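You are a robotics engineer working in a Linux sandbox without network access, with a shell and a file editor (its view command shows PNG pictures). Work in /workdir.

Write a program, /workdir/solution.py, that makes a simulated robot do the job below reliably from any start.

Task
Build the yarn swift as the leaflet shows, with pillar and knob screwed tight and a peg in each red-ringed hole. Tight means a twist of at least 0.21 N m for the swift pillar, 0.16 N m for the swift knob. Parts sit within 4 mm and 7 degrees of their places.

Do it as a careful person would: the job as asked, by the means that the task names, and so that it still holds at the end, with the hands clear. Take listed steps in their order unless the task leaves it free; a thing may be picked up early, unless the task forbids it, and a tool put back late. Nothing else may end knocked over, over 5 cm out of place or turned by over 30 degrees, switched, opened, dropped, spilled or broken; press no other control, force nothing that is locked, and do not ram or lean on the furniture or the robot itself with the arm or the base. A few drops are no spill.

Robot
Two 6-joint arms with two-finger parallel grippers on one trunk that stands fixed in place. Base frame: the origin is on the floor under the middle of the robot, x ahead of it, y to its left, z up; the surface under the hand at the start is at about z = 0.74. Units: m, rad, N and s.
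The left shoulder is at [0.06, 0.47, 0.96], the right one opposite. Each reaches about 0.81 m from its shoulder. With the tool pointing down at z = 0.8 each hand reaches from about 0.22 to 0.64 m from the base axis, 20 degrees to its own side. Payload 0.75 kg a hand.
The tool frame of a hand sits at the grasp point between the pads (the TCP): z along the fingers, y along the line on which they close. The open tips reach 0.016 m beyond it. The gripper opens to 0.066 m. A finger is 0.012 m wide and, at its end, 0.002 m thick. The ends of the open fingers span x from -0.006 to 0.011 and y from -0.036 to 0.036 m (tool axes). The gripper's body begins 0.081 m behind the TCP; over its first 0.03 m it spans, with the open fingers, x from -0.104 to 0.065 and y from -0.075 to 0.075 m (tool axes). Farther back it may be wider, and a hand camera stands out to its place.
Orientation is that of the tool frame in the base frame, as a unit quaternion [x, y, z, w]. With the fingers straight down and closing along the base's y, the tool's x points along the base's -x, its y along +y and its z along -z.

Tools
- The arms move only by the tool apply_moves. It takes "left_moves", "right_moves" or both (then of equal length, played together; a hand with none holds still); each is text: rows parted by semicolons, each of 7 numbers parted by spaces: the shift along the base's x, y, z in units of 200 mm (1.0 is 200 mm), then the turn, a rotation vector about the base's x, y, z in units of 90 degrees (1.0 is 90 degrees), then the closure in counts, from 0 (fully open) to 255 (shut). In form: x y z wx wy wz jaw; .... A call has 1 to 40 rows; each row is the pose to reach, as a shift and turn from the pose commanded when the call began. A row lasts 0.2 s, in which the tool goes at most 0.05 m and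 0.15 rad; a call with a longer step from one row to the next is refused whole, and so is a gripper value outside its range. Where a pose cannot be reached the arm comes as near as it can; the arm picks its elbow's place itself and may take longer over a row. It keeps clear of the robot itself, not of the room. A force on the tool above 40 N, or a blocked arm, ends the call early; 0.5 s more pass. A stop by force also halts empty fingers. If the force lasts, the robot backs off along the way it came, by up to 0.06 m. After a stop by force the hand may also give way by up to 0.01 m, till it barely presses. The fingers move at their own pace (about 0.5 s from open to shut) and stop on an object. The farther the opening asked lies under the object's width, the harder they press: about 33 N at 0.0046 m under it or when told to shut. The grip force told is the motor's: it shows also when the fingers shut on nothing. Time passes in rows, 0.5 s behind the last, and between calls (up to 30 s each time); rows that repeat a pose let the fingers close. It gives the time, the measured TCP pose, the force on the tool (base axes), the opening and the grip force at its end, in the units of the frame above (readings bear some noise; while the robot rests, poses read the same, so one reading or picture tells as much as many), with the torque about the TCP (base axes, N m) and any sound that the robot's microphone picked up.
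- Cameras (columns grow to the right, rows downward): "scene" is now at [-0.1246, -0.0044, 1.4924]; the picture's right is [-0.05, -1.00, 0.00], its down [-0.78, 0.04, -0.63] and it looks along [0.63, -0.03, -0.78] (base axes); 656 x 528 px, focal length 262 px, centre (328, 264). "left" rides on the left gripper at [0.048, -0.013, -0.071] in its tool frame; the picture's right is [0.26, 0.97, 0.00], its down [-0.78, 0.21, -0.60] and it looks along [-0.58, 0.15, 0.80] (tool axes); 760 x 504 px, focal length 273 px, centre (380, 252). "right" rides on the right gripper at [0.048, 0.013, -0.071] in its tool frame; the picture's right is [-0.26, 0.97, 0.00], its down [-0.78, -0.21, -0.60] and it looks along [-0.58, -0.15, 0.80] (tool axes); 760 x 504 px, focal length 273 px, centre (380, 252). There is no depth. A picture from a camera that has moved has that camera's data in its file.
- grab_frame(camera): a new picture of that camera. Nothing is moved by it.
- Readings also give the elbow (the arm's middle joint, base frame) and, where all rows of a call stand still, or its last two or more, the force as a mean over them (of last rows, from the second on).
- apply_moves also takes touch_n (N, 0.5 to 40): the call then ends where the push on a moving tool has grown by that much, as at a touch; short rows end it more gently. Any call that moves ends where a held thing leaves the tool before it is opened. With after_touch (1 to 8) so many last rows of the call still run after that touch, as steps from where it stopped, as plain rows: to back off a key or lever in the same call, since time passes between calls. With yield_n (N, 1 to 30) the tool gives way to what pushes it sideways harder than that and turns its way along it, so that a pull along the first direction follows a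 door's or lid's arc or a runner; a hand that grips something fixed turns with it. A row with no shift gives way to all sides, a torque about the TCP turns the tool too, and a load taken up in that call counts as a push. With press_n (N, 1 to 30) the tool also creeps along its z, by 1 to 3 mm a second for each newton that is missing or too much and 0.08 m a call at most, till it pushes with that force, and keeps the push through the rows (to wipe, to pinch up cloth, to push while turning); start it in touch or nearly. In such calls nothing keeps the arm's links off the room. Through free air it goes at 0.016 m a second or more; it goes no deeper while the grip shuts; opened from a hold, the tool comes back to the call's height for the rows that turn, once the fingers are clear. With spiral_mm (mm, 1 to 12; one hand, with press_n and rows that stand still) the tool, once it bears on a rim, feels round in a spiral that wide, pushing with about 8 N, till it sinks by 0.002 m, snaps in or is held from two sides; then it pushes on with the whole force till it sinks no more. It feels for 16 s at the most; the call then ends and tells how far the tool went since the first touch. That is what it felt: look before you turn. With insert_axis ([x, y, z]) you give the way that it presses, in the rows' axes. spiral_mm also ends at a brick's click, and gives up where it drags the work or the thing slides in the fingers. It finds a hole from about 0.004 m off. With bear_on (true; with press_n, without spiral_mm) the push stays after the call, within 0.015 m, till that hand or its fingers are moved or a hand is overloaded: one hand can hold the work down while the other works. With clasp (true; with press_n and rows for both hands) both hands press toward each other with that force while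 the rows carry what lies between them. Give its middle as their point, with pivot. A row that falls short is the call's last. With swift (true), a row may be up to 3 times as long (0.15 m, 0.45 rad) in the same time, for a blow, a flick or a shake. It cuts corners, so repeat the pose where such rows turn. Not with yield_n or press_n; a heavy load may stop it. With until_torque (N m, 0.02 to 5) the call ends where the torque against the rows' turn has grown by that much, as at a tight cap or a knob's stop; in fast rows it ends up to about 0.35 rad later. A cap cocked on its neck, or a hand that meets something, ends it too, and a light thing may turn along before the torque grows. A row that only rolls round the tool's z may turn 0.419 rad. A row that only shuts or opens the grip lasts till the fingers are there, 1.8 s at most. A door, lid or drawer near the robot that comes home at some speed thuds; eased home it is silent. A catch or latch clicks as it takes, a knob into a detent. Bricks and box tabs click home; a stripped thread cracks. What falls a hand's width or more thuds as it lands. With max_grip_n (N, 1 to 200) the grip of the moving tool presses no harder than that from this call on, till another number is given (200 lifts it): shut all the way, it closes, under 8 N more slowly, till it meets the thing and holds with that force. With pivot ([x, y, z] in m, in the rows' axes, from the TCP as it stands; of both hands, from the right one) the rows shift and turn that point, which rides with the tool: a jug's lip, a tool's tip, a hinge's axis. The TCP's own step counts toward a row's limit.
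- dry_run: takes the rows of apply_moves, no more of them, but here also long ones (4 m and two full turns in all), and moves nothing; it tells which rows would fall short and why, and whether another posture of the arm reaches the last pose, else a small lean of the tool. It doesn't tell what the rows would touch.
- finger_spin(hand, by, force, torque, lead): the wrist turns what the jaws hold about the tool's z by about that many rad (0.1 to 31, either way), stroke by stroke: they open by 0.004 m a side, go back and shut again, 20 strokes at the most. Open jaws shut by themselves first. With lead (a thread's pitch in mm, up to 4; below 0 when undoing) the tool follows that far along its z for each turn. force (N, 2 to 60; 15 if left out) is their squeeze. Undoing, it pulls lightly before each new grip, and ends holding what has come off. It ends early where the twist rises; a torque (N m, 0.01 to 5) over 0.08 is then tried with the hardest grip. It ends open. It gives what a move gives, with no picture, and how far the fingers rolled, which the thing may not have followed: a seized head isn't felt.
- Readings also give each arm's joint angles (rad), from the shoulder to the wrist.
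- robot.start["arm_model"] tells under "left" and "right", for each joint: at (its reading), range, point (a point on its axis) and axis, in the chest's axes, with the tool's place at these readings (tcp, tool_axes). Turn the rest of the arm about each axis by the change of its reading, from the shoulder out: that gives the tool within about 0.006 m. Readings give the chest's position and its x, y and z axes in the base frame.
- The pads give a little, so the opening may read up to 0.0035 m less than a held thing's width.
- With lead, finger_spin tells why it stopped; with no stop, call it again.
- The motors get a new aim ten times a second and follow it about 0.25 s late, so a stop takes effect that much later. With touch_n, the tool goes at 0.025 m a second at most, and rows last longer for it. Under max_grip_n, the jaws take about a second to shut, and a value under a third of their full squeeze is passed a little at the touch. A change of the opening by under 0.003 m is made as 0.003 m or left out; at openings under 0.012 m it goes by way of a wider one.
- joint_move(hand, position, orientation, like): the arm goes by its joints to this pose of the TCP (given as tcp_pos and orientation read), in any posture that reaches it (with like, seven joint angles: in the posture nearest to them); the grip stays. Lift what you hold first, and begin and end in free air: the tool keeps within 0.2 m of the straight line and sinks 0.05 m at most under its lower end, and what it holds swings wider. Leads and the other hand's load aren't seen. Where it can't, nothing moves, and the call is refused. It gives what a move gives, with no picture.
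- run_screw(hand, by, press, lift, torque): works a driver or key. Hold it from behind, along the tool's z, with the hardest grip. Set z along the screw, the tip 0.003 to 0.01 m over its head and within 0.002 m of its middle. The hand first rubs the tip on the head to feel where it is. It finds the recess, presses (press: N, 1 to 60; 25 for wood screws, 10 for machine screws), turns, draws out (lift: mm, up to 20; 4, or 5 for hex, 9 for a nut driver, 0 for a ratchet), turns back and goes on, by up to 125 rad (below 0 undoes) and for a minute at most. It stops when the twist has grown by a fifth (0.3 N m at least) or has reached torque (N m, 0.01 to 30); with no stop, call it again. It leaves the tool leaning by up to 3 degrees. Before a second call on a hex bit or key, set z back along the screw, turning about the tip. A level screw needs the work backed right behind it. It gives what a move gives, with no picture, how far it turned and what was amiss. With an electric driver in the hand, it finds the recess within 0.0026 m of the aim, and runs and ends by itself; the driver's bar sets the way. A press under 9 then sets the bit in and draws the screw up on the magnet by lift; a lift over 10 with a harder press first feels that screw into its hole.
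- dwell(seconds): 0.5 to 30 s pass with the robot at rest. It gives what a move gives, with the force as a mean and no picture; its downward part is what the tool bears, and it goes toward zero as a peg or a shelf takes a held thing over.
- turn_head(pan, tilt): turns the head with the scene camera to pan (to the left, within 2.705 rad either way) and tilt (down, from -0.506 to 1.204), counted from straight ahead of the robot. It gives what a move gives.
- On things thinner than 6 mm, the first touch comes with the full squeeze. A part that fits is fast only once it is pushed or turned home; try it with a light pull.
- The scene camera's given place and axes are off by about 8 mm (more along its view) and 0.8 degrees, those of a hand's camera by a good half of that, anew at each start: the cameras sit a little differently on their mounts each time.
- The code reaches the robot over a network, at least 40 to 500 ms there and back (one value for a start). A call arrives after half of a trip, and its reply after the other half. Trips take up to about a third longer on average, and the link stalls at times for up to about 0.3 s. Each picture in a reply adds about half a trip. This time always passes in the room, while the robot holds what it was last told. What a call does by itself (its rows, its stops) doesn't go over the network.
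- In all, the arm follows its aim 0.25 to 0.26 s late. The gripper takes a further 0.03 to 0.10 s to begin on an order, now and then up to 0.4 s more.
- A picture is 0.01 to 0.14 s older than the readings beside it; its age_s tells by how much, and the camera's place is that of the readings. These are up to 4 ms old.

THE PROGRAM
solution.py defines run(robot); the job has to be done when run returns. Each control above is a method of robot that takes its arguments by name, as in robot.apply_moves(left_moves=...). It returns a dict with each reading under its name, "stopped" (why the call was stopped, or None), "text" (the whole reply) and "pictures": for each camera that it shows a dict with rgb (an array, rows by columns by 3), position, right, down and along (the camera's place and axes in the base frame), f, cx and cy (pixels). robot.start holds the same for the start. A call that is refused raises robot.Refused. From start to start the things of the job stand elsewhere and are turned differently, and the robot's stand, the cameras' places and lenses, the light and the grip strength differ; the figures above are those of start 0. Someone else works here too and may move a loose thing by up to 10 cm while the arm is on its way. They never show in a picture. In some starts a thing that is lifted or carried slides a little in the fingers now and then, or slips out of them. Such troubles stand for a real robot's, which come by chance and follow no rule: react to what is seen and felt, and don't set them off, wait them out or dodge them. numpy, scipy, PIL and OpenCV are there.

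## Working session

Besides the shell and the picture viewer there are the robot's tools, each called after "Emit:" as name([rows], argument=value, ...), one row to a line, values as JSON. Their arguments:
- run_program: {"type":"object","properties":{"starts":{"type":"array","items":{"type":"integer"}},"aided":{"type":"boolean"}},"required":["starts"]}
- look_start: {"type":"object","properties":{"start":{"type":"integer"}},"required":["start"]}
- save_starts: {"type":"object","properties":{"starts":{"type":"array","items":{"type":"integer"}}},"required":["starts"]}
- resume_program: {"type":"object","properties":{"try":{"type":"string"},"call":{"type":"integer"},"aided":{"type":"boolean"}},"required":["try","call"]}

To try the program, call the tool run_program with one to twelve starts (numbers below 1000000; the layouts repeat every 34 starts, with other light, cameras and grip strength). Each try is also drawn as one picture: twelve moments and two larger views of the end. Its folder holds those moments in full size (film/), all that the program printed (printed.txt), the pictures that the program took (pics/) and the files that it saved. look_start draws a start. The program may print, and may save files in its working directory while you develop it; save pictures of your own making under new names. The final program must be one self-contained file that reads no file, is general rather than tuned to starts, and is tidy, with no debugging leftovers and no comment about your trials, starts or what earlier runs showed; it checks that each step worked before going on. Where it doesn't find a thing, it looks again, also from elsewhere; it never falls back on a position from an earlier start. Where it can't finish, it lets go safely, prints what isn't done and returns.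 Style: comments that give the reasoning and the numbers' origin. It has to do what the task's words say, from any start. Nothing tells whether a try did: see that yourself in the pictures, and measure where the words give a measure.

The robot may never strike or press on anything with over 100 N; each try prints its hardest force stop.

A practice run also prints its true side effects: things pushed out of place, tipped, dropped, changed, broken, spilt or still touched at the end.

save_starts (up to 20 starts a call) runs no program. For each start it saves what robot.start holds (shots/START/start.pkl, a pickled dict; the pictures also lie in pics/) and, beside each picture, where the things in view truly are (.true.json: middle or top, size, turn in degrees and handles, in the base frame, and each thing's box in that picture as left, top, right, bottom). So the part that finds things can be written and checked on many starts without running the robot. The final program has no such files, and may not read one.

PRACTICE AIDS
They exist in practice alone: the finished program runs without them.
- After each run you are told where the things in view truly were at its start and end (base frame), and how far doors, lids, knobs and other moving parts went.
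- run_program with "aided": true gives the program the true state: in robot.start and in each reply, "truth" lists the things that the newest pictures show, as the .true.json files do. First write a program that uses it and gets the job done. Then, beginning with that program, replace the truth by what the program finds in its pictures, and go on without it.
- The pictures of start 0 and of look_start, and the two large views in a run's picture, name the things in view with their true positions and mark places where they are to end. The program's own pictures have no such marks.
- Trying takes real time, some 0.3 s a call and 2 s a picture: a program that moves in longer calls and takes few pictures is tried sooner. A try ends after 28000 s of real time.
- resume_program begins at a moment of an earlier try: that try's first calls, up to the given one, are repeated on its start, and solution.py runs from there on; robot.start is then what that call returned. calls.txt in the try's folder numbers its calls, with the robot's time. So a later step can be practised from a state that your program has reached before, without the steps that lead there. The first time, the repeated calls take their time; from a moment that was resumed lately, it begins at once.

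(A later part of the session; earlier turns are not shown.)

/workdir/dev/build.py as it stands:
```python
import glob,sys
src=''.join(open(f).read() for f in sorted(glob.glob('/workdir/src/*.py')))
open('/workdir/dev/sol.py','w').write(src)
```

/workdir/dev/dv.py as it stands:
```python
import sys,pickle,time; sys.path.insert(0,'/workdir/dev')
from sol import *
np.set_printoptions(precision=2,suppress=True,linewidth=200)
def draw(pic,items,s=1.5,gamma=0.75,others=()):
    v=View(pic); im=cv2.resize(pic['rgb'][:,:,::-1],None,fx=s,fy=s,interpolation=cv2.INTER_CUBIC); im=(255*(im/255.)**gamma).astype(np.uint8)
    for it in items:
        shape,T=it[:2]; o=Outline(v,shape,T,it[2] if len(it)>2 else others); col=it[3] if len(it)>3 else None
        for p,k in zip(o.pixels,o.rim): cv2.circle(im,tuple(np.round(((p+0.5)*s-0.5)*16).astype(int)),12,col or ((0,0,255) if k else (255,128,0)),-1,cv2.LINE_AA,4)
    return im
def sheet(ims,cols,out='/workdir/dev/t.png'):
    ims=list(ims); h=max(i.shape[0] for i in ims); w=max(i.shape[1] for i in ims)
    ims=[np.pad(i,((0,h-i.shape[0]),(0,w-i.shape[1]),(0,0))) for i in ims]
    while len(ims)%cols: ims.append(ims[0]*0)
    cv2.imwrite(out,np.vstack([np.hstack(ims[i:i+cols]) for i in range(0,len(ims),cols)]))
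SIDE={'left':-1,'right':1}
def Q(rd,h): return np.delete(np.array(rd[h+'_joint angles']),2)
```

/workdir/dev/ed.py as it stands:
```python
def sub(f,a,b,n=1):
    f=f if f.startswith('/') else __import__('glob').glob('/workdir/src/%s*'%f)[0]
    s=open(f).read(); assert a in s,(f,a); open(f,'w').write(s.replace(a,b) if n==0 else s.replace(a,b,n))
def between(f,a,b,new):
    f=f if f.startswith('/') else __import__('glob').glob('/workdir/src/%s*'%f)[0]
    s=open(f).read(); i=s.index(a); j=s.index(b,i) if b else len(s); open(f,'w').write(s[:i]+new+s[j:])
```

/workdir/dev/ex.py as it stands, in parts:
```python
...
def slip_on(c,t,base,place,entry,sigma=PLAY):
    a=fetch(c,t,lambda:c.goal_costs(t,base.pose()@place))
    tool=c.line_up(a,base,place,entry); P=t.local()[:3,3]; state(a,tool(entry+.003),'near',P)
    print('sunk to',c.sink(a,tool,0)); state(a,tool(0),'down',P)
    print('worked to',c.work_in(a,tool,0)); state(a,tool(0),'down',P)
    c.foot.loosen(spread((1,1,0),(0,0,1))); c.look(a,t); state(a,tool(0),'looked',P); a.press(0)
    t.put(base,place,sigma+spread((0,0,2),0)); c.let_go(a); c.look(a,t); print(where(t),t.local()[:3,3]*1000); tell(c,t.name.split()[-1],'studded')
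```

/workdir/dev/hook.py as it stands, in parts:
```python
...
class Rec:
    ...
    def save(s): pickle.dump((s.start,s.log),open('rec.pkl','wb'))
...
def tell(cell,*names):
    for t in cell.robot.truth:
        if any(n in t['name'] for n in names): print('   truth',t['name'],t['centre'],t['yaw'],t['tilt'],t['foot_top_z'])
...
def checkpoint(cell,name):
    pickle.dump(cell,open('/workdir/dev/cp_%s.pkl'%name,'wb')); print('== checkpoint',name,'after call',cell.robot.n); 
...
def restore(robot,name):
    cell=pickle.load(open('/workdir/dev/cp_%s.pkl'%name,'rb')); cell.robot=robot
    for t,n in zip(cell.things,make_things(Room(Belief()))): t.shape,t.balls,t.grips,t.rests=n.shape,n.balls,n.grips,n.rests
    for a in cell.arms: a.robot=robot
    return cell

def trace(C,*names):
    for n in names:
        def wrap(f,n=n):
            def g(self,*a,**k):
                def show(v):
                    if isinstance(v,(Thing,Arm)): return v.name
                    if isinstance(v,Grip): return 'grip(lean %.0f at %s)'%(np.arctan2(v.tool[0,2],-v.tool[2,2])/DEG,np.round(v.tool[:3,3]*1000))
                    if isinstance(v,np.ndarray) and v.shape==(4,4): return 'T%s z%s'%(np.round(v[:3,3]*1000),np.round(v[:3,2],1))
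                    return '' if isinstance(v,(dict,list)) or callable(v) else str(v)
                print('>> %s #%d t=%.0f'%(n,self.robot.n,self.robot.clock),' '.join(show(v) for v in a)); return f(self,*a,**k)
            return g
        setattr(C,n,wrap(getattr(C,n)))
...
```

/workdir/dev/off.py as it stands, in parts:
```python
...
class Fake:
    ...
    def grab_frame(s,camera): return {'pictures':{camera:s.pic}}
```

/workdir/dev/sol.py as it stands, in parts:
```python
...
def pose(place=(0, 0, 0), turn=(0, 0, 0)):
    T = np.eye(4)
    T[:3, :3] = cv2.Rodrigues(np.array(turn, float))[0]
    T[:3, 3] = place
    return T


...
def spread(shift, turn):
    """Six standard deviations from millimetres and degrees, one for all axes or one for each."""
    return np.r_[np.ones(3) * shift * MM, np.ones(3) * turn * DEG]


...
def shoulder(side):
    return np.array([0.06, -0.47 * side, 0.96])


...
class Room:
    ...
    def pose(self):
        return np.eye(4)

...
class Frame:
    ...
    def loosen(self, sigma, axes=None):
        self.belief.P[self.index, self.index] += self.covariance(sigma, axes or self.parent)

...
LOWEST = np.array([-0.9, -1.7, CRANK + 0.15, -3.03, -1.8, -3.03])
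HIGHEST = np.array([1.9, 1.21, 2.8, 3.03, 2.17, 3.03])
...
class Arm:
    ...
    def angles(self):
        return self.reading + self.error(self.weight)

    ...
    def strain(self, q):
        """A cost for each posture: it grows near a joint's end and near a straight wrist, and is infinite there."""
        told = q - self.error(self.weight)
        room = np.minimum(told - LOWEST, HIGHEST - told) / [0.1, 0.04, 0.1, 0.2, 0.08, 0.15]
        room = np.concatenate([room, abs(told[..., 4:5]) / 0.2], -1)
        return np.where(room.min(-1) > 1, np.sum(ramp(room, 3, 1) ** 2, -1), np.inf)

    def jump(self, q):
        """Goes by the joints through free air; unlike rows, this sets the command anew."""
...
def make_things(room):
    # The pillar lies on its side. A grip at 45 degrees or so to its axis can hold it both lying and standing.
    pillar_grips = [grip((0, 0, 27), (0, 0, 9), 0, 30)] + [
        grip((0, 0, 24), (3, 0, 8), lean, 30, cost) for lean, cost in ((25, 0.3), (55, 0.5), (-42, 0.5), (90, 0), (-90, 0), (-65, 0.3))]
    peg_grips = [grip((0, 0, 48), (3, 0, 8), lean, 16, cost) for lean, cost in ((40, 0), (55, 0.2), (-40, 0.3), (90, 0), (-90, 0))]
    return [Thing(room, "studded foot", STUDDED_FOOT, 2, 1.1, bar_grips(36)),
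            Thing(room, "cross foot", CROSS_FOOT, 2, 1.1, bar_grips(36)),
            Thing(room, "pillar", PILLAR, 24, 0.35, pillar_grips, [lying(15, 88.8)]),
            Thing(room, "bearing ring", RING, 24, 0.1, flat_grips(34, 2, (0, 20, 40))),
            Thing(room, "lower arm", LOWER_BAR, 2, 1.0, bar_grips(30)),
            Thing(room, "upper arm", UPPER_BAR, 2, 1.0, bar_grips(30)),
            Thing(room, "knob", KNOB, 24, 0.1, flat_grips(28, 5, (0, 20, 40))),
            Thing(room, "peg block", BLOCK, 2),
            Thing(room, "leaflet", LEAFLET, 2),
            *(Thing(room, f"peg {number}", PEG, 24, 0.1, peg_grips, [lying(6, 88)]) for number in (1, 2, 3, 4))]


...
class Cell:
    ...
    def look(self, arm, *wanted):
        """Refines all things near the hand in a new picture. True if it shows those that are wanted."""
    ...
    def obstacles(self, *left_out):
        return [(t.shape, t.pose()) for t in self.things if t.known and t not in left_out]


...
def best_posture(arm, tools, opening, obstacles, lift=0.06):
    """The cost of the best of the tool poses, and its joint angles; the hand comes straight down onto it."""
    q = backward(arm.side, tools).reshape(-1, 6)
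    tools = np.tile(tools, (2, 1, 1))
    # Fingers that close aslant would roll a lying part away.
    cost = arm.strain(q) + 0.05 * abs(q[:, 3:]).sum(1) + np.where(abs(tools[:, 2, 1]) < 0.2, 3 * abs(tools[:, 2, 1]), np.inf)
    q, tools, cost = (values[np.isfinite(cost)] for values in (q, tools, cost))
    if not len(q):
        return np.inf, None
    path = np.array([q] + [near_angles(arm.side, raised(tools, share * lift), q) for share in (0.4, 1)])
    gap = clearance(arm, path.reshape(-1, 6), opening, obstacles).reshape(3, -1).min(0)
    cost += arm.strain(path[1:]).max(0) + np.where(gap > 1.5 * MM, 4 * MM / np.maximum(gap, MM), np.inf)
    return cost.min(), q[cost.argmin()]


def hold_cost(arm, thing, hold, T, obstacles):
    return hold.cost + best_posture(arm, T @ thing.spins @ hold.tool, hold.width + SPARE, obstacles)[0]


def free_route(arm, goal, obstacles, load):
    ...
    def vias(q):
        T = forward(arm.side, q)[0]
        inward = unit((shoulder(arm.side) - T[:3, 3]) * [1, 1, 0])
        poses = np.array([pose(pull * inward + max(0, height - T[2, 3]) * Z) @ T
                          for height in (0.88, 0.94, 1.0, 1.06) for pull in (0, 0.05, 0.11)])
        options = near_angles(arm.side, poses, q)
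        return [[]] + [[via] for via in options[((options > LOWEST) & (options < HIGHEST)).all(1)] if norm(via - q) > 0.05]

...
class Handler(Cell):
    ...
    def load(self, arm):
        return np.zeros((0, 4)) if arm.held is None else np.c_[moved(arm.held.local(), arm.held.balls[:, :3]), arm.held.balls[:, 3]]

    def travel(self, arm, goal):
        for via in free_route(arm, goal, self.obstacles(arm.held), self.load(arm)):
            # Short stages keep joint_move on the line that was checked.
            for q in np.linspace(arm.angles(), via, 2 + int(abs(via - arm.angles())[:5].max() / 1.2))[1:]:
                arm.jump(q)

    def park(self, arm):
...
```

```bash
cd /workdir; head -c 9000 runs/026_start5/printed.txt | cut -c1-230 | grep -v "truth studded"
```

```text
>> take #372 t=0 left knob grip(lean 0 at [-0.  0. 20.])
   look 378 l lower 100/92/94 z0.7 d1.0 | upper 99/95/96 z0.2 d0.1 | foot 88/85/99 z2.5 d1.1 | **cross 87/0/100 z0.8 d0.3 | block 97/96/96 z1.3 d0.7 | p4 92/89/91 z1.2 d1.5 | knob 85/76/90 z1.3 d0.5
   look 380 l lower 98/77/76 z1.5 d0.6 | upper 100/87/75 z0.9 d0.4 | foot 82/69/99 z1.9 d0.4 | block 99/97/96 z0.8 d0.3 | p4 100/97/90 z0.9 d0.5 | knob 80/68/92 z2.1 d0.7
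   look 384 l lower 100/88/92 z0.6 d0.4 | upper 100/93/92 z0.4 d0.1 | foot 85/82/99 z1.7 d0.3 | **cross 93/0/98 z0.7 d0.2 | block 98/97/97 z0.9 d0.3 | p4 97/95/93 z0.7 d0.2 | knob 90/79/97 z1.2 d1.0
[[-0.27 -0.96 -0.01 -0.  ]
 [-0.96  0.27  0.01  0.  ]
 [-0.01  0.01 -1.    0.02]
 [ 0.    0.    0.    1.  ]]
== checkpoint k after call 384
>> bring #384 t=537 left T[383.  -2. 840.] z[-0.  0.  1.] 0.052000000000000005 2.8
   look 387 l upper 98/97/85 z1.5 d1.2 | lower 97/95/85 z0.4 d0.1 | foot 87/74/92 z0.7 d0.1 | cross 97/95/90 z0.4 d0.1 | pillar 81/73/100 z0.8 d0.2 | knob 90/79/77 z0.5 d0.1
   look 389 l upper 98/96/83 z1.1 d0.3 | lower 97/95/82 z0.6 d0.1 | foot 87/82/93 z1.4 d0.2 | cross 91/87/93 z0.4 d0.1 | knob 84/76/80 z0.3 d0.1
near l #395 t=553 tcp [384.   -2.8 882. ] miss [-0.7  0.9 -5.5  3.5  2.5  0.1] lead [  1. -24.  -3.   1.  -7.   1.] F [-0.3, 1.4, -0.1] T [0.06, 0.03, -0.03] w 0.0263
down l #398 t=559 tcp [384.2  -3.9 870.4] miss [-0.9  2.1 -9.  11.6  5.9 -0.3] lead [ 1. -7. -0. -2. -0.  1.] F [2.3, -2.4, 6.8] T [0.07, 0.11, -0.02] w 0.0263
   truth swift knob [0.383, -0.006, 0.863] 31.0 4 [0.85, 0.876]
rolled False 0.06 l #404 t=568 tcp [382.8  -0.7 863.1] miss None lead [ 2. -8. -7.  2.  2. -7.] F [0.9, 0.0, 3.4] T [0.17, -0.04, 0.06] w 0.0252
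   truth swift knob [0.382, -0.002, 0.857] 77.0 0 [0.845, 0.869]
   look 413 l upper 98/96/82 z0.8 d0.5 | lower 96/94/83 z0.7 d0.2 | foot 90/80/91 z3.5 d0.9 | cross 91/87/92 z1.3 d0.4 | knob 100/99/74 z3.9 d2.8
regrip idle 0.044 h 3.97 l #415 t=584 tcp [381.6   1.1 862.8] miss None lead [  5. -35. -11.  -0.   4.   1.] F [3.3, -3.0, 0.4] T [-0.07, -0.02, -0.02] w 0.0252
rolled False 0.08 l #420 t=592 tcp [379.4   1.8 861.5] miss None lead [-1. -1. -1.  1.  0. -6.] F [-3.2, 4.7, 5.5] T [-0.14, -0.08, 0.08] w 0.0252
   truth swift knob [0.38, 0.0, 0.856] 122.0 0 [0.844, 0.868]
   look 429 l upper 99/97/83 z1.3 d2.7 | lower 97/93/84 z0.6 d0.2 | foot 89/86/94 z2.9 d0.7 | cross 95/92/93 z1.1 d0.3 | knob 99/98/76 z2.5 d1.2
regrip idle 0.037 h 3.28 l #433 t=610 tcp [380.6   1.7 864.2] miss None lead [  5. -26. -11.   1.   1.   0.] F [-0.7, 2.4, 0.1] T [-0.15, 0.08, 0.0] w 0.0263
rolled False 0.07 l #438 t=619 tcp [379.9   2.  863.3] miss None lead [ 0. -2.  3. -0.  4. -7.] F [-1.2, 1.5, 7.0] T [-0.21, -0.01, 0.07] w 0.026
   truth swift knob [0.38, 0.0, 0.856] 162.0 0 [0.844, 0.868]
   look 447 l upper 99/97/83 z0.8 d1.6 | lower 96/93/84 z0.4 d0.1 | foot 91/82/92 z2.6 d0.6 | cross 91/87/91 z1.0 d0.3 | knob 97/95/75 z2.3 d1.1
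regrip idle 0.036 h 2.27 l #451 t=637 tcp [379.7   3.7 862.3] miss None lead [ -0. -15. -12.  -2.  -1.  -4.] F [-3.8, 6.0, -0.9] T [-0.13, -0.02, 0.01] w 0.0263
rolled False 0.05 l #456 t=645 tcp [377.8   4.3 860.3] miss None lead [-3.  0. -4. -0.  4. -7.] F [-1.2, 1.6, 7.4] T [-0.13, -0.11, 0.05] w 0.0252
   truth swift knob [0.379, 0.002, 0.855] -149.0 0 [0.843, 0.867]
   look 465 l upper 99/97/83 z0.8 d1.4 | lower 97/92/84 z0.4 d0.1 | foot 94/87/95 z2.3 d0.5 | cross 97/95/96 z0.8 d0.2 | block 100/76/97 z1.5 d1.6 | knob 97/94/76 z1.9 d0.9
regrip idle 0.050 h 1.47 l #467 t=661 tcp [379.1   5.  860.3] miss None lead [ -5. -33. -16.  -1.  11.  -1.] F [4.4, -7.9, 0.0] T [0.06, 0.04, -0.11] w 0.0252
rolled False 0.06 l #481 t=678 tcp [377.3   5.8 858.5] miss None lead [-2. -3.  2.  0. -3. -7.] F [-3.5, 4.4, 6.5] T [-0.1, -0.07, 0.06] w 0.0252
   truth swift knob [0.378, 0.003, 0.854] -100.0 0 [0.842, 0.866]
   look 490 l upper 99/97/83 z0.9 d1.9 | lower 97/93/84 z0.5 d0.1 | foot 94/90/93 z2.1 d0.5 | cross 96/94/95 z0.7 d0.2 | block 97/67/96 z0.6 d0.5 | knob 94/91/76 z1.7 d0.8
regrip idle 0.040 h 0.66 l #492 t=694 tcp [377.7   7.1 860.1] miss None lead [ -1. -40.  -2.  -1.  -5.   2.] F [1.7, -1.2, 0.4] T [-0.09, -0.04, 0.01] w 0.0252
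rolled False 0.10 l #516 t=722 tcp [375.2   8.5 857.8] miss None lead [-3.  1. -9. -0.  5. -9.] F [2.1, -2.0, 10.7] T [0.08, 0.09, 0.1] w 0.0252
   truth swift knob [0.376, 0.006, 0.853] -59.0 0 [0.841, 0.865]
   look 525 l upper 99/97/82 z1.4 d2.8 | lower 96/92/84 z0.6 d0.1 | foot 93/87/95 z2.0 d0.3 | cross 96/94/98 z0.7 d0.2 | block 94/65/97 z0.7 d0.6 | knob 93/91/75 z1.9 d0.9
regrip idle 0.056 h -0.32 l #527 t=738 tcp [375.9   9.5 859.5] miss None lead [ -6. -36.  -9.   0.   4.  -3.] F [4.3, -7.9, 0.0] T [0.04, -0.03, -0.06] w 0.0255
rolled True 0.21 l #547 t=761 tcp [374.1   9.  857.3] miss None lead [ -4.  -5.   3.  -1.   1. -14.] F [-0.8, 0.2, 4.9] T [-0.04, -0.09, 0.21] w 0.0252
   truth swift knob [0.375, 0.008, 0.852] 36.0 0 [0.84, 0.864]
  tight 0.16 0.16 l #553 t=768 tcp [374.1   9.1 856.9] miss None lead [-1.  5.  5. -1.  5. -9.] F [1.8, -3.0, 11.4] T [0.1, -0.03, 0.16] w 0.0252
   truth swift knob [0.375, 0.008, 0.852] 35.0 0 [0.84, 0.864]
  tight 0.20 0.18 l #558 t=773 tcp [374.1   9.1 856.7] miss None lead [ -1.   5.   4.  -1.   6. -11.] F [1.3, -3.1, 11.2] T [0.06, -0.03, 0.2] w 0.0252
   truth swift knob [0.375, 0.008, 0.852] 33.0 0 [0.84, 0.864]
  tight 0.25 0.20 l #563 t=778 tcp [374.    9.3 856.7] miss None lead [ -1.   6.   3.  -1.   6. -15.] F [-2.8, 0.7, 9.5] T [-0.01, -0.11, 0.25] w 0.0252
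   truth swift knob [0.375, 0.008, 0.852] 31.0 0 [0.84, 0.864]
  tight 0.26 0.21 l #568 t=783 tcp [374.    9.4 856.7] miss None lead [  0.   5.   5.  -3.   4. -16.] F [-1.5, 1.2, 9.5] T [0.0, -0.11, 0.26] w 0.0252
   truth swift knob [0.375, 0.008, 0.852] 29.0 0 [0.84, 0.864]
  tight 0.29 0.24 l #573 t=788 tcp [374.    9.4 856.6] miss None lead [  0.   5.   4.  -3.   4. -12.] F [-1.3, 1.4, 9.3] T [0.0, -0.05, 0.29] w 0.0252
   truth swift knob [0.375, 0.008, 0.852] 27.0 0 [0.84, 0.864]
  tight 0.35 0.32 l #578 t=794 tcp [374.2   9.4 856.3] miss None lead [  0.   4.   5.  -3.   4. -21.] F [1.6, -3.0, 13.0] T [0.08, 0.06, 0.35] w 0.0252
   truth swift knob [0.375, 0.008, 0.852] 26.0 0 [0.84, 0.864]
  tight 0.31 0.31 l #583 t=799 tcp [374.2   9.6 856.3] miss None lead [  0.   5.   3.  -1.   6. -16.] F [-1.1, 1.8, 10.3] T [-0.03, -0.11, 0.31] w 0.0252
   truth swift knob [0.375, 0.008, 0.852] 23.0 0 [0.84, 0.864]
  tight 0.36 0.29 l #588 t=804 tcp [374.1   9.7 856.4] miss None lead [  1.   5.   3.  -3.   5. -14.] F [-1.3, 1.2, 9.6] T [-0.02, -0.1, 0.36] w 0.0252
   truth swift knob [0.375, 0.008, 0.852] 21.0 0 [0.84, 0.864]
  tight 0.37 0.34 l #593 t=809 tcp [374.3   9.7 856. ] miss None lead [  1.   5.   3.  -3.   6. -21.] F [1.8, -3.1, 12.9] T [0.02, 0.08, 0.37] w 0.0252
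   truth swift knob [0.375, 0.008, 0.852] 19.0 0 [0.84, 0.864]
  tight 0.31 0.32 l #598 t=814 tcp [374.3   9.8 856. ] miss None lead [  0.   5.   1.  -1.   7. -15.] F [-1.6, 2.5, 9.4] T [-0.03, -0.09, 0.31] w 0.0252
   truth swift knob [0.375, 0.008, 0.852] 17.0 0 [0.84, 0.864]
   look 603 l **upper 90/0/89 z1.2 d1.9 | lower 94/84/85 z1.3 d1.9 | **foot 94/93/87 z6.6 d0.4 | **cross 50/44/96 z3.8 d0.3 | knob 86/78/85 z1.6 d1.1
knob at [375.2   9.7 838.3] yaw 81.1 tilt 0.2 75.93505110018317
== checkpoint l after call 603
```

View /workdir/dev/m0.png

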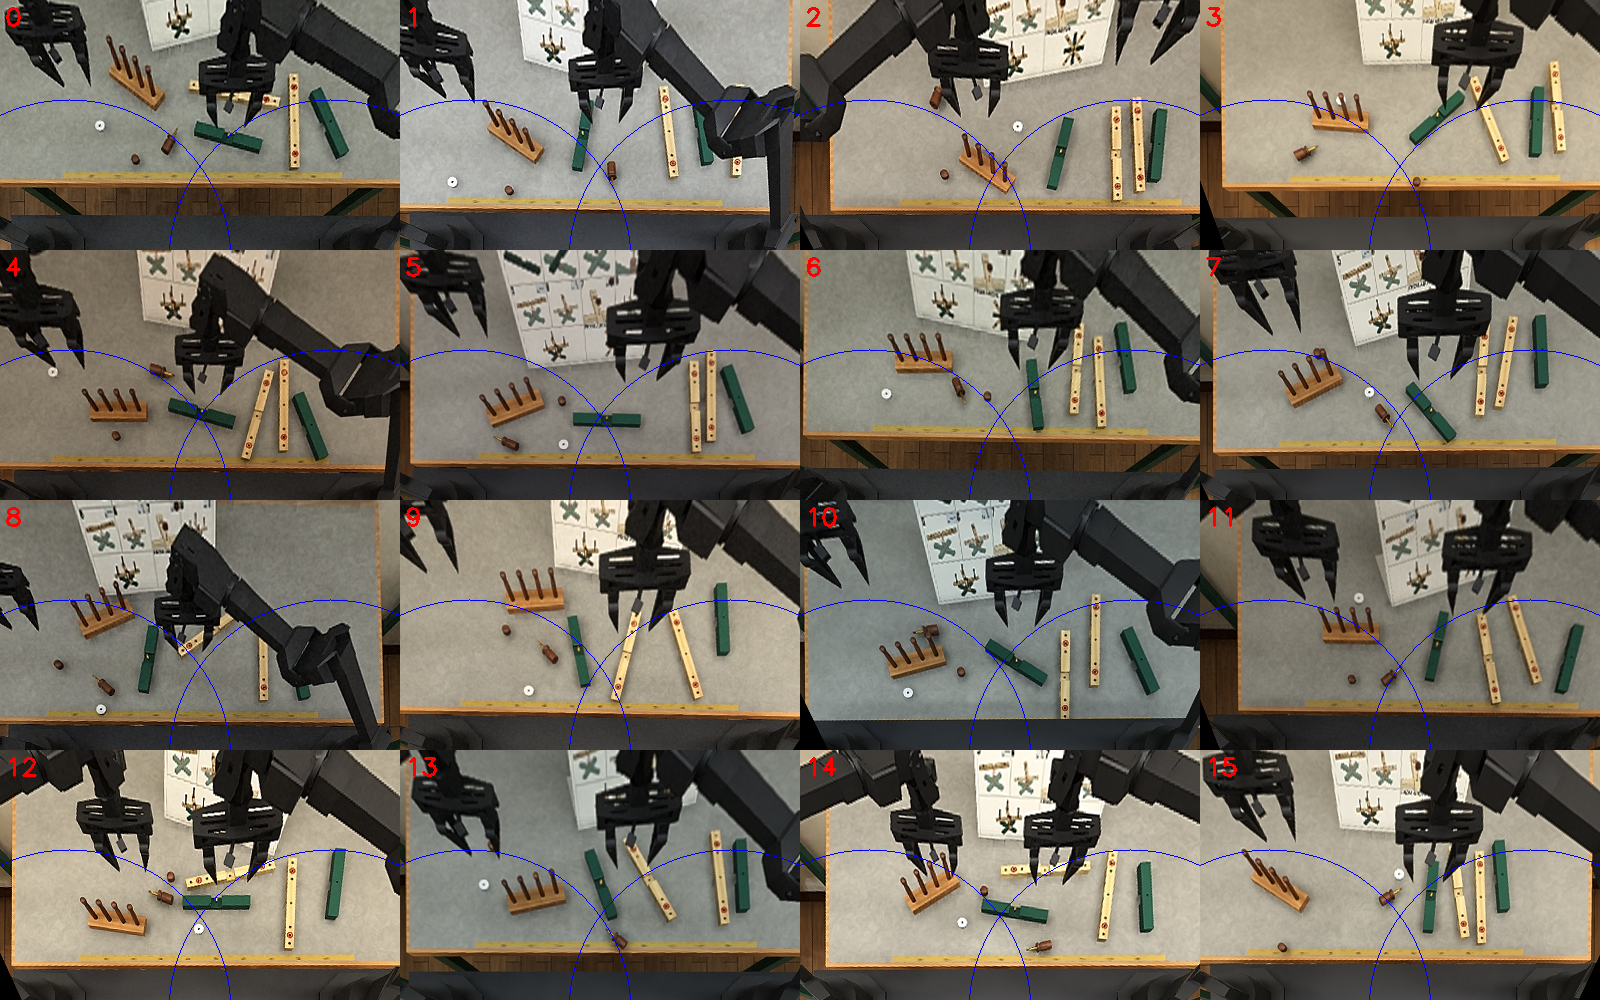

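```bash
cd /workdir; cat > solution.py <<'E'
import sys; sys.path.insert(0,'/workdir/dev')
from ex import *
def run(robot):
    robot=Rec(robot); robot.n=603
    try: go(robot)
    finally: robot.save()
def go(robot):
    c=restore(robot,'l')
    c.knob.put(c.pillar,pose(Z*.078),PLAY); c.foot.loosen(spread((3,3,0),(0,0,4))); c.lower.loosen(spread(0,(0,0,5))); c.look(c.left)
    holes=[(b,pose([s*.114,0,.0024])) for b in (c.lower,c.upper) for s in (-1,1)]
    holes.sort(key=lambda h:-norm((h[0].pose()@h[1])[:3,3]-shoulder(-1)))
    for k,(b,place) in enumerate(holes):
        costs=[min(hold_cost(a,p,g,p.pose(),c.obstacles(p)) for a in c.arms for g in p.grips) if p.parent is c.room else np.inf for p in c.pegs]; print(costs)
        p=c.pegs[np.argmin(costs)]
        slip_on(c,p,b,place,.0156,spread(.3,1.5)); c.lower.loosen(spread(0,(0,0,2))); robot.grab_frame(camera='scene'); tell(c,'peg','arm')
    checkpoint(c,'m')
E
```

```text
(no output)
```

Emit:
resume_program(try="026_start5", call=603, aided=true)

```text
start 5: the program crashed; ended at 847 s after 17 calls; force stops 0; side effects: swift peg1 is still touched; picture: runs/027_start5/film.png
truly, at the start (base frame, m): studded swift foot middle [0.387, -0.013, 0.757], turned 89.0 degrees; cross foot middle [0.462, -0.479, 0.751], turned 20.0 degrees; bearing ring middle [0.302, 0.141, 0.744], turned 3.0 degrees; swift arm middle [0.434, -0.327, 0.749], turned 2.0 degrees; swift arm middle [0.472, -0.384, 0.749], turned 0.0 degrees; yarn peg middle [0.4, 0.383, 0.793], turned -68.0 degrees; yarn peg middle [0.419, 0.336, 0.793], turned -68.0 degrees; yarn peg middle [0.437, 0.29, 0.793], turned -68.0 degrees; yarn peg middle [0.456, 0.243, 0.793], turned -68.0 degrees; swift pillar middle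 [0.306, 0.346, 0.756], turned -113.0 degrees; swift knob middle [0.454, 0.146, 0.752], turned -117.0 degrees; peg block middle [0.428, 0.313, 0.75], turned -68.0 degrees; leaflet middle [0.692, 0.068, 0.873], turned -84.0 degrees
truly, at the end (base frame, m): studded swift foot middle [0.375, 0.008, 0.757], turned 82.0 degrees; cross foot middle [0.375, 0.008, 0.751], turned 172.0 degrees; bearing ring middle [0.375, 0.007, 0.816], turned 14.0 degrees; swift arm middle [0.376, 0.008, 0.83], turned -54.0 degrees; swift arm middle [0.375, 0.008, 0.83], turned 36.0 degrees; yarn peg middle [0.35, 0.393, 0.87], turned -69.0 degrees; yarn peg middle [0.419, 0.336, 0.793], turned -69.0 degrees; yarn peg middle [0.438, 0.289, 0.793], turned -69.0 degrees; yarn peg middle [0.456, 0.243, 0.793], turned -69.0 degrees; swift pillar middle [0.375, 0.008, 0.807], turned -122.0 degrees; swift knob middle [0.375, 0.008, 0.852], turned 17.0 degrees; peg block middle [0.428, 0.312, 0.75], turned -69.0 degrees
1 z0.4 d0.1 | p3 100/54/92 z0.2 d0.0 | **p4 100/28/92 z1.1 d0.5
>> bring #618 t=844 left T[444. -82. 824.] z[-0. -0.  1.] 0.0556 None
Traceback (most recent call last):
  File "solution.py", line 5, in run
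    try: go(robot)
         ~~^^^^^^^
  File "solution.py", line 15, in go
    slip_on(c,p,b,place,.0156,spread(.3,1.5)); c.lower.loosen(spread(0,(0,0,2))); robot.grab_frame(camera='scene'); tell(c,'peg','arm')
    ~~~~~~~^^^^^^^^^^^^^^^^^^^^^^^^^^^^^^^^^^
  File "/workdir/dev/ex.py", line 43, in slip_on
    tool=c.line_up(a,base,place,entry); P=t.local()[:3,3]; state(a,tool(entry+.003),'near',P)
  File "/workdir/dev/sol.py", line 1164, in line_up
    spin = self.bring(arm, base.pose() @ place, entry + 0.04, roll)
  File "/workdir/dev/hook.py", line 79, in g
    print('>> %s #%d t=%.0f'%(n,self.robot.n,self.robot.clock),' '.join(show(v) for v in a)); return f(self,*a,**k)
                                                                                                     ~^^^^^^^^^^^^^
  File "/workdir/dev/sol.py", line 1104, in bring
    self.hover(arm, q, height)
    ~~~~~~~~~~^^^^^^^^^^^^^^^^
  File "/workdir/dev/sol.py", line 1068, in hover
    self.travel(arm, near_angles(arm.side, raised(forward(arm.side, q)[0], height)[None], q)[0])
    ~~~~~~~~~~~^^^^^^^^^^^^^^^^^^^^^^^^^^^^^^^^^^^^^^^^^^^^^^^^^^^^^^^^^^^^^^^^^^^^^^^^^^^^^^^^^
  File "/workdir/dev/sol.py", line 1057, in travel
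    arm.jump(q)
    ~~~~~~~~^^^
  File "/workdir/dev/sol.py", line 703, in jump
    self.note(self.robot.joint_move(hand=self.name, position=T[:3, 3].tolist(), like=np.insert(q, 2, 0).tolist(),
              ~~~~~~~~~~~~~~~~~~~~~^^^^^^^^^^^^^^^^^^^^^^^^^^^^^^^^^^^^^^^^^^^^^^^^^^^^^^^^^^^^^^^^^^^^^^^^^^^^^^
  File "/workdir/dev/hook.py", line 11, in call
    s.n+=1; out=f(**kw); s.log.append((name,kw,out))
                ~^^^^^^
Refused: it found no way there; nothing moved
```

```bash
cd /workdir/dev; export OMP_NUM_THREADS=1; head -c 2500 ../runs/027_start5/printed.txt; cat > t22.py <<'E'
from hook import *
start,log=pickle.load(open('/workdir/runs/027_start5/rec.pkl','rb'))
for n,kw,r in log:
    if n!='grab_frame': print(n,kw.get('like') and np.round(kw['like'],2),kw.get('position') and np.round(kw['position'],3),Q(r,'left'),r['left_tcp_pos'],r['left_wrist_force'],r['left_width'])
E
python3 t22.py; tail -3 ../runs/027_start5/calls.txt | cut -c1-400
```

```text
   look 604 l **upper 87/24/91 z0.6 d1.2 | lower 93/83/87 z0.5 d0.2 | foot 94/94/86 z1.4 d0.4 | cross 91/89/97 z0.3 d0.1 | knob 75/71/83 z1.5 d0.5
[np.float64(0.40154256938288335), np.float64(0.93975075758687), np.float64(0.9481025985968847), np.float64(0.4823313868669269)]
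>> take #604 t=0 left peg 1 grip(lean 40 at [-3.  0. 56.])
   look 610 l block 96/80/99 z1.8 d1.0 | p1 91/92/96 z1.6 d1.3 | p2 99/90/95 z1.0 d0.6 | p3 100/60/93 z0.8 d0.7 | **p4 67/18/75 z1.0 d0.6
   look 612 l block 99/98/99 z2.9 d2.1 | p1 87/85/87 z1.4 d0.7 | p2 92/56/85 z0.9 d0.3
   look 618 l p1 87/85/73 z2.1 d2.4 | block 93/90/99 z1.8 d0.9 | p2 93/74/91 z0.4 d0.1 | p3 100/54/92 z0.2 d0.0 | **p4 100/28/92 z1.1 d0.5
>> bring #618 t=844 left T[444. -82. 824.] z[-0. -0.  1.] 0.0556 None
Traceback (most recent call last):
  File "solution.py", line 5, in run
    try: go(robot)
         ~~^^^^^^^
  File "solution.py", line 15, in go
    slip_on(c,p,b,place,.0156,spread(.3,1.5)); c.lower.loosen(spread(0,(0,0,2))); robot.grab_frame(camera='scene'); tell(c,'peg','arm')
    ~~~~~~~^^^^^^^^^^^^^^^^^^^^^^^^^^^^^^^^^^
  File "/workdir/dev/ex.py", line 43, in slip_on
    tool=c.line_up(a,base,place,entry); P=t.local()[:3,3]; state(a,tool(entry+.003),'near',P)
  File "/workdir/dev/sol.py", line 1164, in line_up
    spin = self.bring(arm, base.pose() @ place, entry + 0.04, roll)
  File "/workdir/dev/hook.py", line 79, in g
    print('>> %s #%d t=%.0f'%(n,self.robot.n,self.robot.clock),' '.join(show(v) for v in a)); return f(self,*a,**k)
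                                                                                                     ~^^^^^^^^^^^^^
  File "/workdir/dev/sol.py", line 1104, in bring
    self.hover(arm, q, height)
    ~~~~~~~~~~^^^^^^^^^^^^^^^^
  File "/workdir/dev/sol.py", line 1068, in hover
    self.travel(arm, near_angles(arm.side, raised(forward(arm.side, q)[0], height)[None], q)[0])
    ~~~~~~~~~~~^^^^^^^^^^^^^^^^^^^^^^^^^^^^^^^^^^^^^^^^^^^^^^^^^^^^^^^^^^^^^^^^^^^^^^^^^^^^^^^^^
  File "/workdir/dev/sol.py", line 1057, in travel
    arm.jump(q)
    ~~~~~~~~^^^
  File "/workdir/dev/sol.py", line 703, in jump
    self.note(self.robot.joint_move(hand=self.name, position=T[:3, 3].tolist(), like=np.insert(q, 2, 0).tolist(),
joint_move [ 0.63  0.45  0.    1.26 -0.79  0.72 -0.96] [0.61 0.18 1.05] [ 0.63  0.48  1.26 -0.79  0.73 -0.97] [0.6147, 0.1822, 1.0267] [5.8, -3.7, 0.5] 0.032
joint_move [ 0.28  0.1   0.    1.74 -1.59 -0.11  0.39] [0.6  0.29 1.12] [ 0.28  0.13  1.74 -1.57 -0.1   0.37] [0.6064, 0.2907, 1.1054] [4.5, -2.3, -1.1] 0.032
joint_move [-0.07 -0.25  0.    2.2  -2.38 -0.93  1.74] [0.4  0.39 1.  ] [-0.07 -0.23  2.2  -2.39 -0.93  1.74] [0.3968, 0.3825, 0.994] [3.9, 0.4, -0.3] 0.032
joint_move [-0.07  0.08  0.    2.42 -1.89 -0.62  1.07] [0.4  0.38 0.86] [-0.07  0.09  2.42 -1.9  -0.62  1.07] [0.3965, 0.3828, 0.8601] [0.3, -0.1, 2.0] 0.032
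apply_moves None None [-0.07  0.21  2.44 -1.68 -0.58  0.81] [0.4004, 0.3847, 0.8263] [0.1, -0.5, 1.8] 0.032
apply_moves None None [-0.07  0.3   2.44 -1.5  -0.58  0.61] [0.3998, 0.3854, 0.8007] [0.6, -1.6, 2.3] 0.032
apply_moves None None [-0.08  0.29  2.45 -1.49 -0.59  0.59] [0.4, 0.3855, 0.8036] [3.0, 0.4, -2.3] 0.032
apply_moves None None [-0.08  0.3   2.45 -1.49 -0.59  0.59] [0.3981, 0.3848, 0.7999] [-2.2, 0.3, 1.1] 0.032
apply_moves None None [-0.08  0.31  2.45 -1.5  -0.59  0.6 ] [0.398, 0.3843, 0.7997] [-0.8, 1.3, 2.1] 0.0146
apply_moves None None [-0.08  0.12  2.44 -1.78 -0.61  0.95] [0.3969, 0.384, 0.8506] [0.5, -0.2, -2.6] 0.0146
joint_move [-0.15 -0.12  0.    2.58 -1.95 -0.68  1.08] [0.35 0.4  0.88] [-0.15 -0.1   2.58 -1.95 -0.68  1.07] [0.3478, 0.3957, 0.8766] [2.8, -0.7, -2.1] 0.0146
617 844.3 s apply_moves
618 844.6 s grab_frame
619 846.6 s joint_move
```

```bash
cd /workdir; python3 - <<'E'
import sys; sys.path.insert(0,'dev')
from ed import *
sub('/workdir/dev/hook.py',"            s.n+=1; out=f(**kw); s.log.append((name,kw,out))\n","""            try: out=f(**kw)
            except s.Refused as e:
                print('   !! REFUSED after',s.n,name,e,{k:np.round(v,3) if isinstance(v,list) else v for k,v in kw.items()}); raise
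            s.n+=1; s.log.append((name,kw,out))
""")
sub('/workdir/dev/hook.py',"trace(C,*names):","trace(C,*names):")
E
cat >> solution.py <<'E'
_fr=sol.free_route
def fr(arm,goal,*a):
    r=_fr(arm,goal,*a); print('route',np.round(arm.angles(),2),*[np.round(q,2) for q in r]); return r
sol.free_route=fr
E
```

```text
(no output)
```

Emit:
resume_program(try="026_start5", call=603, aided=true)

```text
start 5: the program crashed; ended at 846 s after 16 calls; force stops 0; side effects: swift peg1 is still touched; picture: runs/028_start5/film.png
truly, at the start (base frame, m): studded swift foot middle [0.387, -0.013, 0.757], turned 89.0 degrees; cross foot middle [0.462, -0.479, 0.751], turned 20.0 degrees; bearing ring middle [0.302, 0.141, 0.744], turned 3.0 degrees; swift arm middle [0.434, -0.327, 0.749], turned 2.0 degrees; swift arm middle [0.472, -0.384, 0.749], turned 0.0 degrees; yarn peg middle [0.4, 0.383, 0.793], turned -68.0 degrees; yarn peg middle [0.419, 0.336, 0.793], turned -68.0 degrees; yarn peg middle [0.437, 0.29, 0.793], turned -68.0 degrees; yarn peg middle [0.456, 0.243, 0.793], turned -68.0 degrees; swift pillar middle [0.306, 0.346, 0.756], turned -113.0 degrees; swift knob middle [0.454, 0.146, 0.752], turned -117.0 degrees; peg block middle [0.428, 0.313, 0.75], turned -68.0 degrees; leaflet middle [0.692, 0.068, 0.873], turned -84.0 degrees
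truly, at the end (base frame, m): studded swift foot middle [0.375, 0.008, 0.757], turned 82.0 degrees; cross foot middle [0.375, 0.008, 0.751], turned 172.0 degrees; bearing ring middle [0.375, 0.007, 0.816], turned 14.0 degrees; swift arm middle [0.376, 0.008, 0.83], turned -54.0 degrees; swift arm middle [0.375, 0.008, 0.83], turned 36.0 degrees; yarn peg middle [0.351, 0.395, 0.869], turned -67.0 degrees; yarn peg middle [0.42, 0.337, 0.793], turned -69.0 degrees; yarn peg middle [0.438, 0.29, 0.793], turned -69.0 degrees; yarn peg middle [0.455, 0.243, 0.793], turned -69.0 degrees; swift pillar middle [0.375, 0.008, 0.807], turned -122.0 degrees; swift knob middle [0.375, 0.008, 0.852], turned 17.0 degrees; peg block middle [0.429, 0.313, 0.75], turned -69.0 degrees
'hand': 'left', 'position': array([0.56, 0.26, 0.96]), 'like': array([ 0.39,  0.22,  0.  ,  1.96, -0.82, -0.06,  0.29]), 'orientation': array([0.4 , 0.78, 0.02, 0.48])}
Traceback (most recent call last):
  File "solution.py", line 5, in run
    try: go(robot)
         ~~^^^^^^^
  File "solution.py", line 15, in go
    slip_on(c,p,b,place,.0156,spread(.3,1.5)); c.lower.loosen(spread(0,(0,0,2))); robot.grab_frame(camera='scene'); tell(c,'peg','arm')
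    ~~~~~~~^^^^^^^^^^^^^^^^^^^^^^^^^^^^^^^^^^
  File "/workdir/dev/ex.py", line 43, in slip_on
    tool=c.line_up(a,base,place,entry); P=t.local()[:3,3]; state(a,tool(entry+.003),'near',P)
  File "/workdir/dev/sol.py", line 1164, in line_up
    spin = self.bring(arm, base.pose() @ place, entry + 0.04, roll)
  File "/workdir/dev/hook.py", line 82, in g
    print('>> %s #%d t=%.0f'%(n,self.robot.n,self.robot.clock),' '.join(show(v) for v in a)); return f(self,*a,**k)
                                                                                                     ~^^^^^^^^^^^^^
  File "/workdir/dev/sol.py", line 1104, in bring
    self.hover(arm, q, height)
    ~~~~~~~~~~^^^^^^^^^^^^^^^^
  File "/workdir/dev/sol.py", line 1068, in hover
    self.travel(arm, near_angles(arm.side, raised(forward(arm.side, q)[0], height)[None], q)[0])
    ~~~~~~~~~~~^^^^^^^^^^^^^^^^^^^^^^^^^^^^^^^^^^^^^^^^^^^^^^^^^^^^^^^^^^^^^^^^^^^^^^^^^^^^^^^^^
  File "/workdir/dev/sol.py", line 1057, in travel
    arm.jump(q)
    ~~~~~~~~^^^
  File "/workdir/dev/sol.py", line 703, in jump
    self.note(self.robot.joint_move(hand=self.name, position=T[:3, 3].tolist(), like=np.insert(q, 2, 0).tolist(),
              ~~~~~~~~~~~~~~~~~~~~~^^^^^^^^^^^^^^^^^^^^^^^^^^^^^^^^^^^^^^^^^^^^^^^^^^^^^^^^^^^^^^^^^^^^^^^^^^^^^^
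  File "/workdir/dev/hook.py", line 11, in call
    try: out=f(**kw)
             ~^^^^^^
Refused: it found no way there; nothing moved
```

```bash
cd /workdir/dev; python3 - <<'E'
from ed import *
sub('70','''            # Short stages keep joint_move on the line that was checked.
            for q in np.linspace(arm.angles(), via, 2 + int(abs(via - arm.angles())[:5].max() / 1.2))[1:]:
                arm.jump(q)
''','''            # Short stages keep joint_move on the line that was checked. It refuses to end on a straight wrist.
            stages = 1 + int(abs(via - arm.angles())[:5].max() / 1.2)
            line = np.linspace(arm.angles(), via, 41)
            line = line[abs(line[:, 4]) > 0.15]
            for q in line[np.linspace(0, len(line) - 1, stages + 1).round().astype(int)[1:]]:
                arm.jump(q)
''')
sub('60','''options[((options > LOWEST) & (options < HIGHEST)).all(1)] if''','''options[np.isfinite(arm.strain(options))] if''')
sub('60','''    cost = arm.strain(q) + 0.05 * abs(q[:, 3:]).sum(1) + np.where''','''    cost = arm.strain(q) + abs(q[:, 3:]) @ [0.2, 0, 0.05] + 0.3 * (q[:, 4] < 0) + np.where''')
sub('45','for lean, cost in ((40, 0), (55, 0.2), (-40, 0.3), (90, 0), (-90, 0))]','for lean, cost in ((10, 0.1), (25, 0), (40, 0), (55, 0.2), (-40, 0.3), (90, 0), (-90, 0))]')
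E
python3 build.py
```

```text
(no output)
```

Emit:
resume_program(try="026_start5", call=603, aided=true)

```text
start 5: the program ran to its end; ended at 1000 s after 118 calls; force stops 0; side effects: none; picture: runs/029_start5/film.png
truly, at the start (base frame, m): studded swift foot middle [0.387, -0.013, 0.757], turned 89.0 degrees; cross foot middle [0.462, -0.479, 0.751], turned 20.0 degrees; bearing ring middle [0.302, 0.141, 0.744], turned 3.0 degrees; swift arm middle [0.434, -0.327, 0.749], turned 2.0 degrees; swift arm middle [0.472, -0.384, 0.749], turned 0.0 degrees; yarn peg middle [0.4, 0.383, 0.793], turned -68.0 degrees; yarn peg middle [0.419, 0.336, 0.793], turned -68.0 degrees; yarn peg middle [0.437, 0.29, 0.793], turned -68.0 degrees; yarn peg middle [0.456, 0.243, 0.793], turned -68.0 degrees; swift pillar middle [0.306, 0.346, 0.756], turned -113.0 degrees; swift knob middle [0.454, 0.146, 0.752], turned -117.0 degrees; peg block middle [0.428, 0.313, 0.75], turned -68.0 degrees; leaflet middle [0.692, 0.068, 0.873], turned -84.0 degrees
truly, at the end (base frame, m): studded swift foot middle [0.375, 0.008, 0.757], turned 82.0 degrees; cross foot middle [0.375, 0.007, 0.751], turned 172.0 degrees; swift arm middle [0.375, 0.008, 0.83], turned -52.0 degrees; swift arm middle [0.375, 0.008, 0.83], turned 38.0 degrees; yarn peg middle [0.305, 0.098, 0.872], turned 100.0 degrees; yarn peg middle [0.465, 0.077, 0.872], turned 143.0 degrees; yarn peg middle [0.285, -0.062, 0.872], turned 116.0 degrees; yarn peg middle [0.445, -0.082, 0.872], turned 139.0 degrees; swift pillar middle [0.375, 0.008, 0.807], turned -122.0 degrees; swift knob middle [0.375, 0.008, 0.852], turned 17.0 degrees; peg block middle [0.426, 0.315, 0.75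], turned -69.0 degrees; leaflet middle [0.692, 0.068, 0.873], turned -84.0 degrees
97/93 z2.0 d1.1
   look 697 l block 100/97/89 z1.3 d0.4 | p1 91/88/80 z0.5 d0.1
   look 701 l block 100/98/90 z1.0 d0.4 | p1 78/79/73 z1.2 d1.2
>> bring #701 t=970 left T[305. 100. 824.] z[-0. -0.  1.] 0.0556 None
route [ 0.42  0.38  1.86 -0.32  1.24  2.53] [ 0.42  0.23  1.74 -0.3   1.5   2.45] [ 0.88  0.12  1.92  0.35  0.73 -0.78]
   look 704 l lower 96/96/89 z1.0 d1.0 | upper 97/96/99 z0.7 d0.1 | p1 70/69/69 z2.0 d0.5 | foot 90/84/90 z2.1 d0.7 | cross 98/97/93 z1.4 d0.5 | p2 84/88/98 z1.1 d0.4 | **pillar 53/49/3 z0.3 d0.1
   look 706 l lower 95/93/88 z1.1 d0.2 | upper 99/97/97 z0.6 d0.1 | p1 71/67/66 z1.6 d0.3 | foot 84/77/90 z1.9 d0.6 | cross 97/96/94 z1.4 d0.5 | p2 93/90/96 z0.4 d0.1 | **pillar 59/55/31 z0.2 d0.1
near l #712 t=986 tcp [306.5 101.1 898.7] miss [-1.5  0.4 -0.4  2.3  6.8 -0.4] lead [  2. -19.  -7.  13.   3.  -9.] F [2.8, -2.3, -0.2] T [0.1, 0.06, -0.02] w 0.0146
sunk to 0.0009541860900698085
down l #715 t=992 tcp [304.3  99.8 880.7] miss [ 1.2  2.  -1.   8.1 -1.6  3.5] lead [-4. -7. -2. -8. -2.  5.] F [-0.1, -0.7, 2.4] T [0.08, 0.05, -0.01] w 0.0146
worked to 0.0009541860900698085
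down l #715 t=992 tcp [304.3  99.8 880.7] miss [ 1.2  2.  -1.   8.1 -1.6  3.5] lead [-4. -7. -2. -8. -2.  5.] F [-0.1, -0.7, 2.4] T [0.08, 0.05, -0.01] w 0.0146
   look 716 l lower 96/94/94 z1.1 d0.6 | upper 97/96/97 z0.7 d0.1 | **p1 64/37/62 z1.0 d0.2 | foot 78/78/90 z2.9 d0.4 | cross 97/96/94 z1.6 d0.3 | p2 90/87/97 z0.4 d0.1 | **pillar 68/64/24 z0.4 d0.1 | p1 90/89/66 z0.5 d1.7
looked l #716 t=992 tcp [304.4  99.9 880.6] miss [ 0.8 -0.2 -1.5 -7.2 -3.3 39. ] lead [-4. -7. -2. -8. -2.  5.] F [-0.1, -0.7, 2.4] T [0.08, 0.05, -0.01] w 0.0146
   look 720 l lower 95/88/96 z2.7 d0.5 | upper 97/97/98 z0.8 d0.2 | foot 89/86/91 z2.5 d0.5 | cross 99/97/90 z1.5 d0.2 | p1 97/95/93 z2.0 d0.9 | p2 96/93/99 z1.0 d0.3 | **pillar 43/40/4 z0.1 d0.0 | knob 96/91/74 z1.2 d0.4
peg 1 at [304.4  99.8 823.1] yaw 128.1 tilt 0.9 [114.05   0.45   1.89]
   truth studded swift foot [0.375, 0.008, 0.757] 82.0 0 [0.74, 0.774]
   truth swift arm [0.375, 0.008, 0.83] -52.0 0 [0.821, 0.839]
   truth swift arm [0.375, 0.008, 0.83] 38.0 180 [0.821, 0.839]
   truth yarn peg [0.305, 0.098, 0.872] 100.0 0 [0.823, 0.922]
   truth yarn peg [0.465, 0.077, 0.872] 143.0 0 [0.823, 0.922]
   truth yarn peg [0.285, -0.062, 0.872] 116.0 0 [0.823, 0.922]
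   truth yarn peg [0.445, -0.082, 0.872] 139.0 0 [0.823, 0.922]
   truth peg block [0.426, 0.315, 0.75] -69.0 0 [0.74, 0.76]
== checkpoint m after call 721
```

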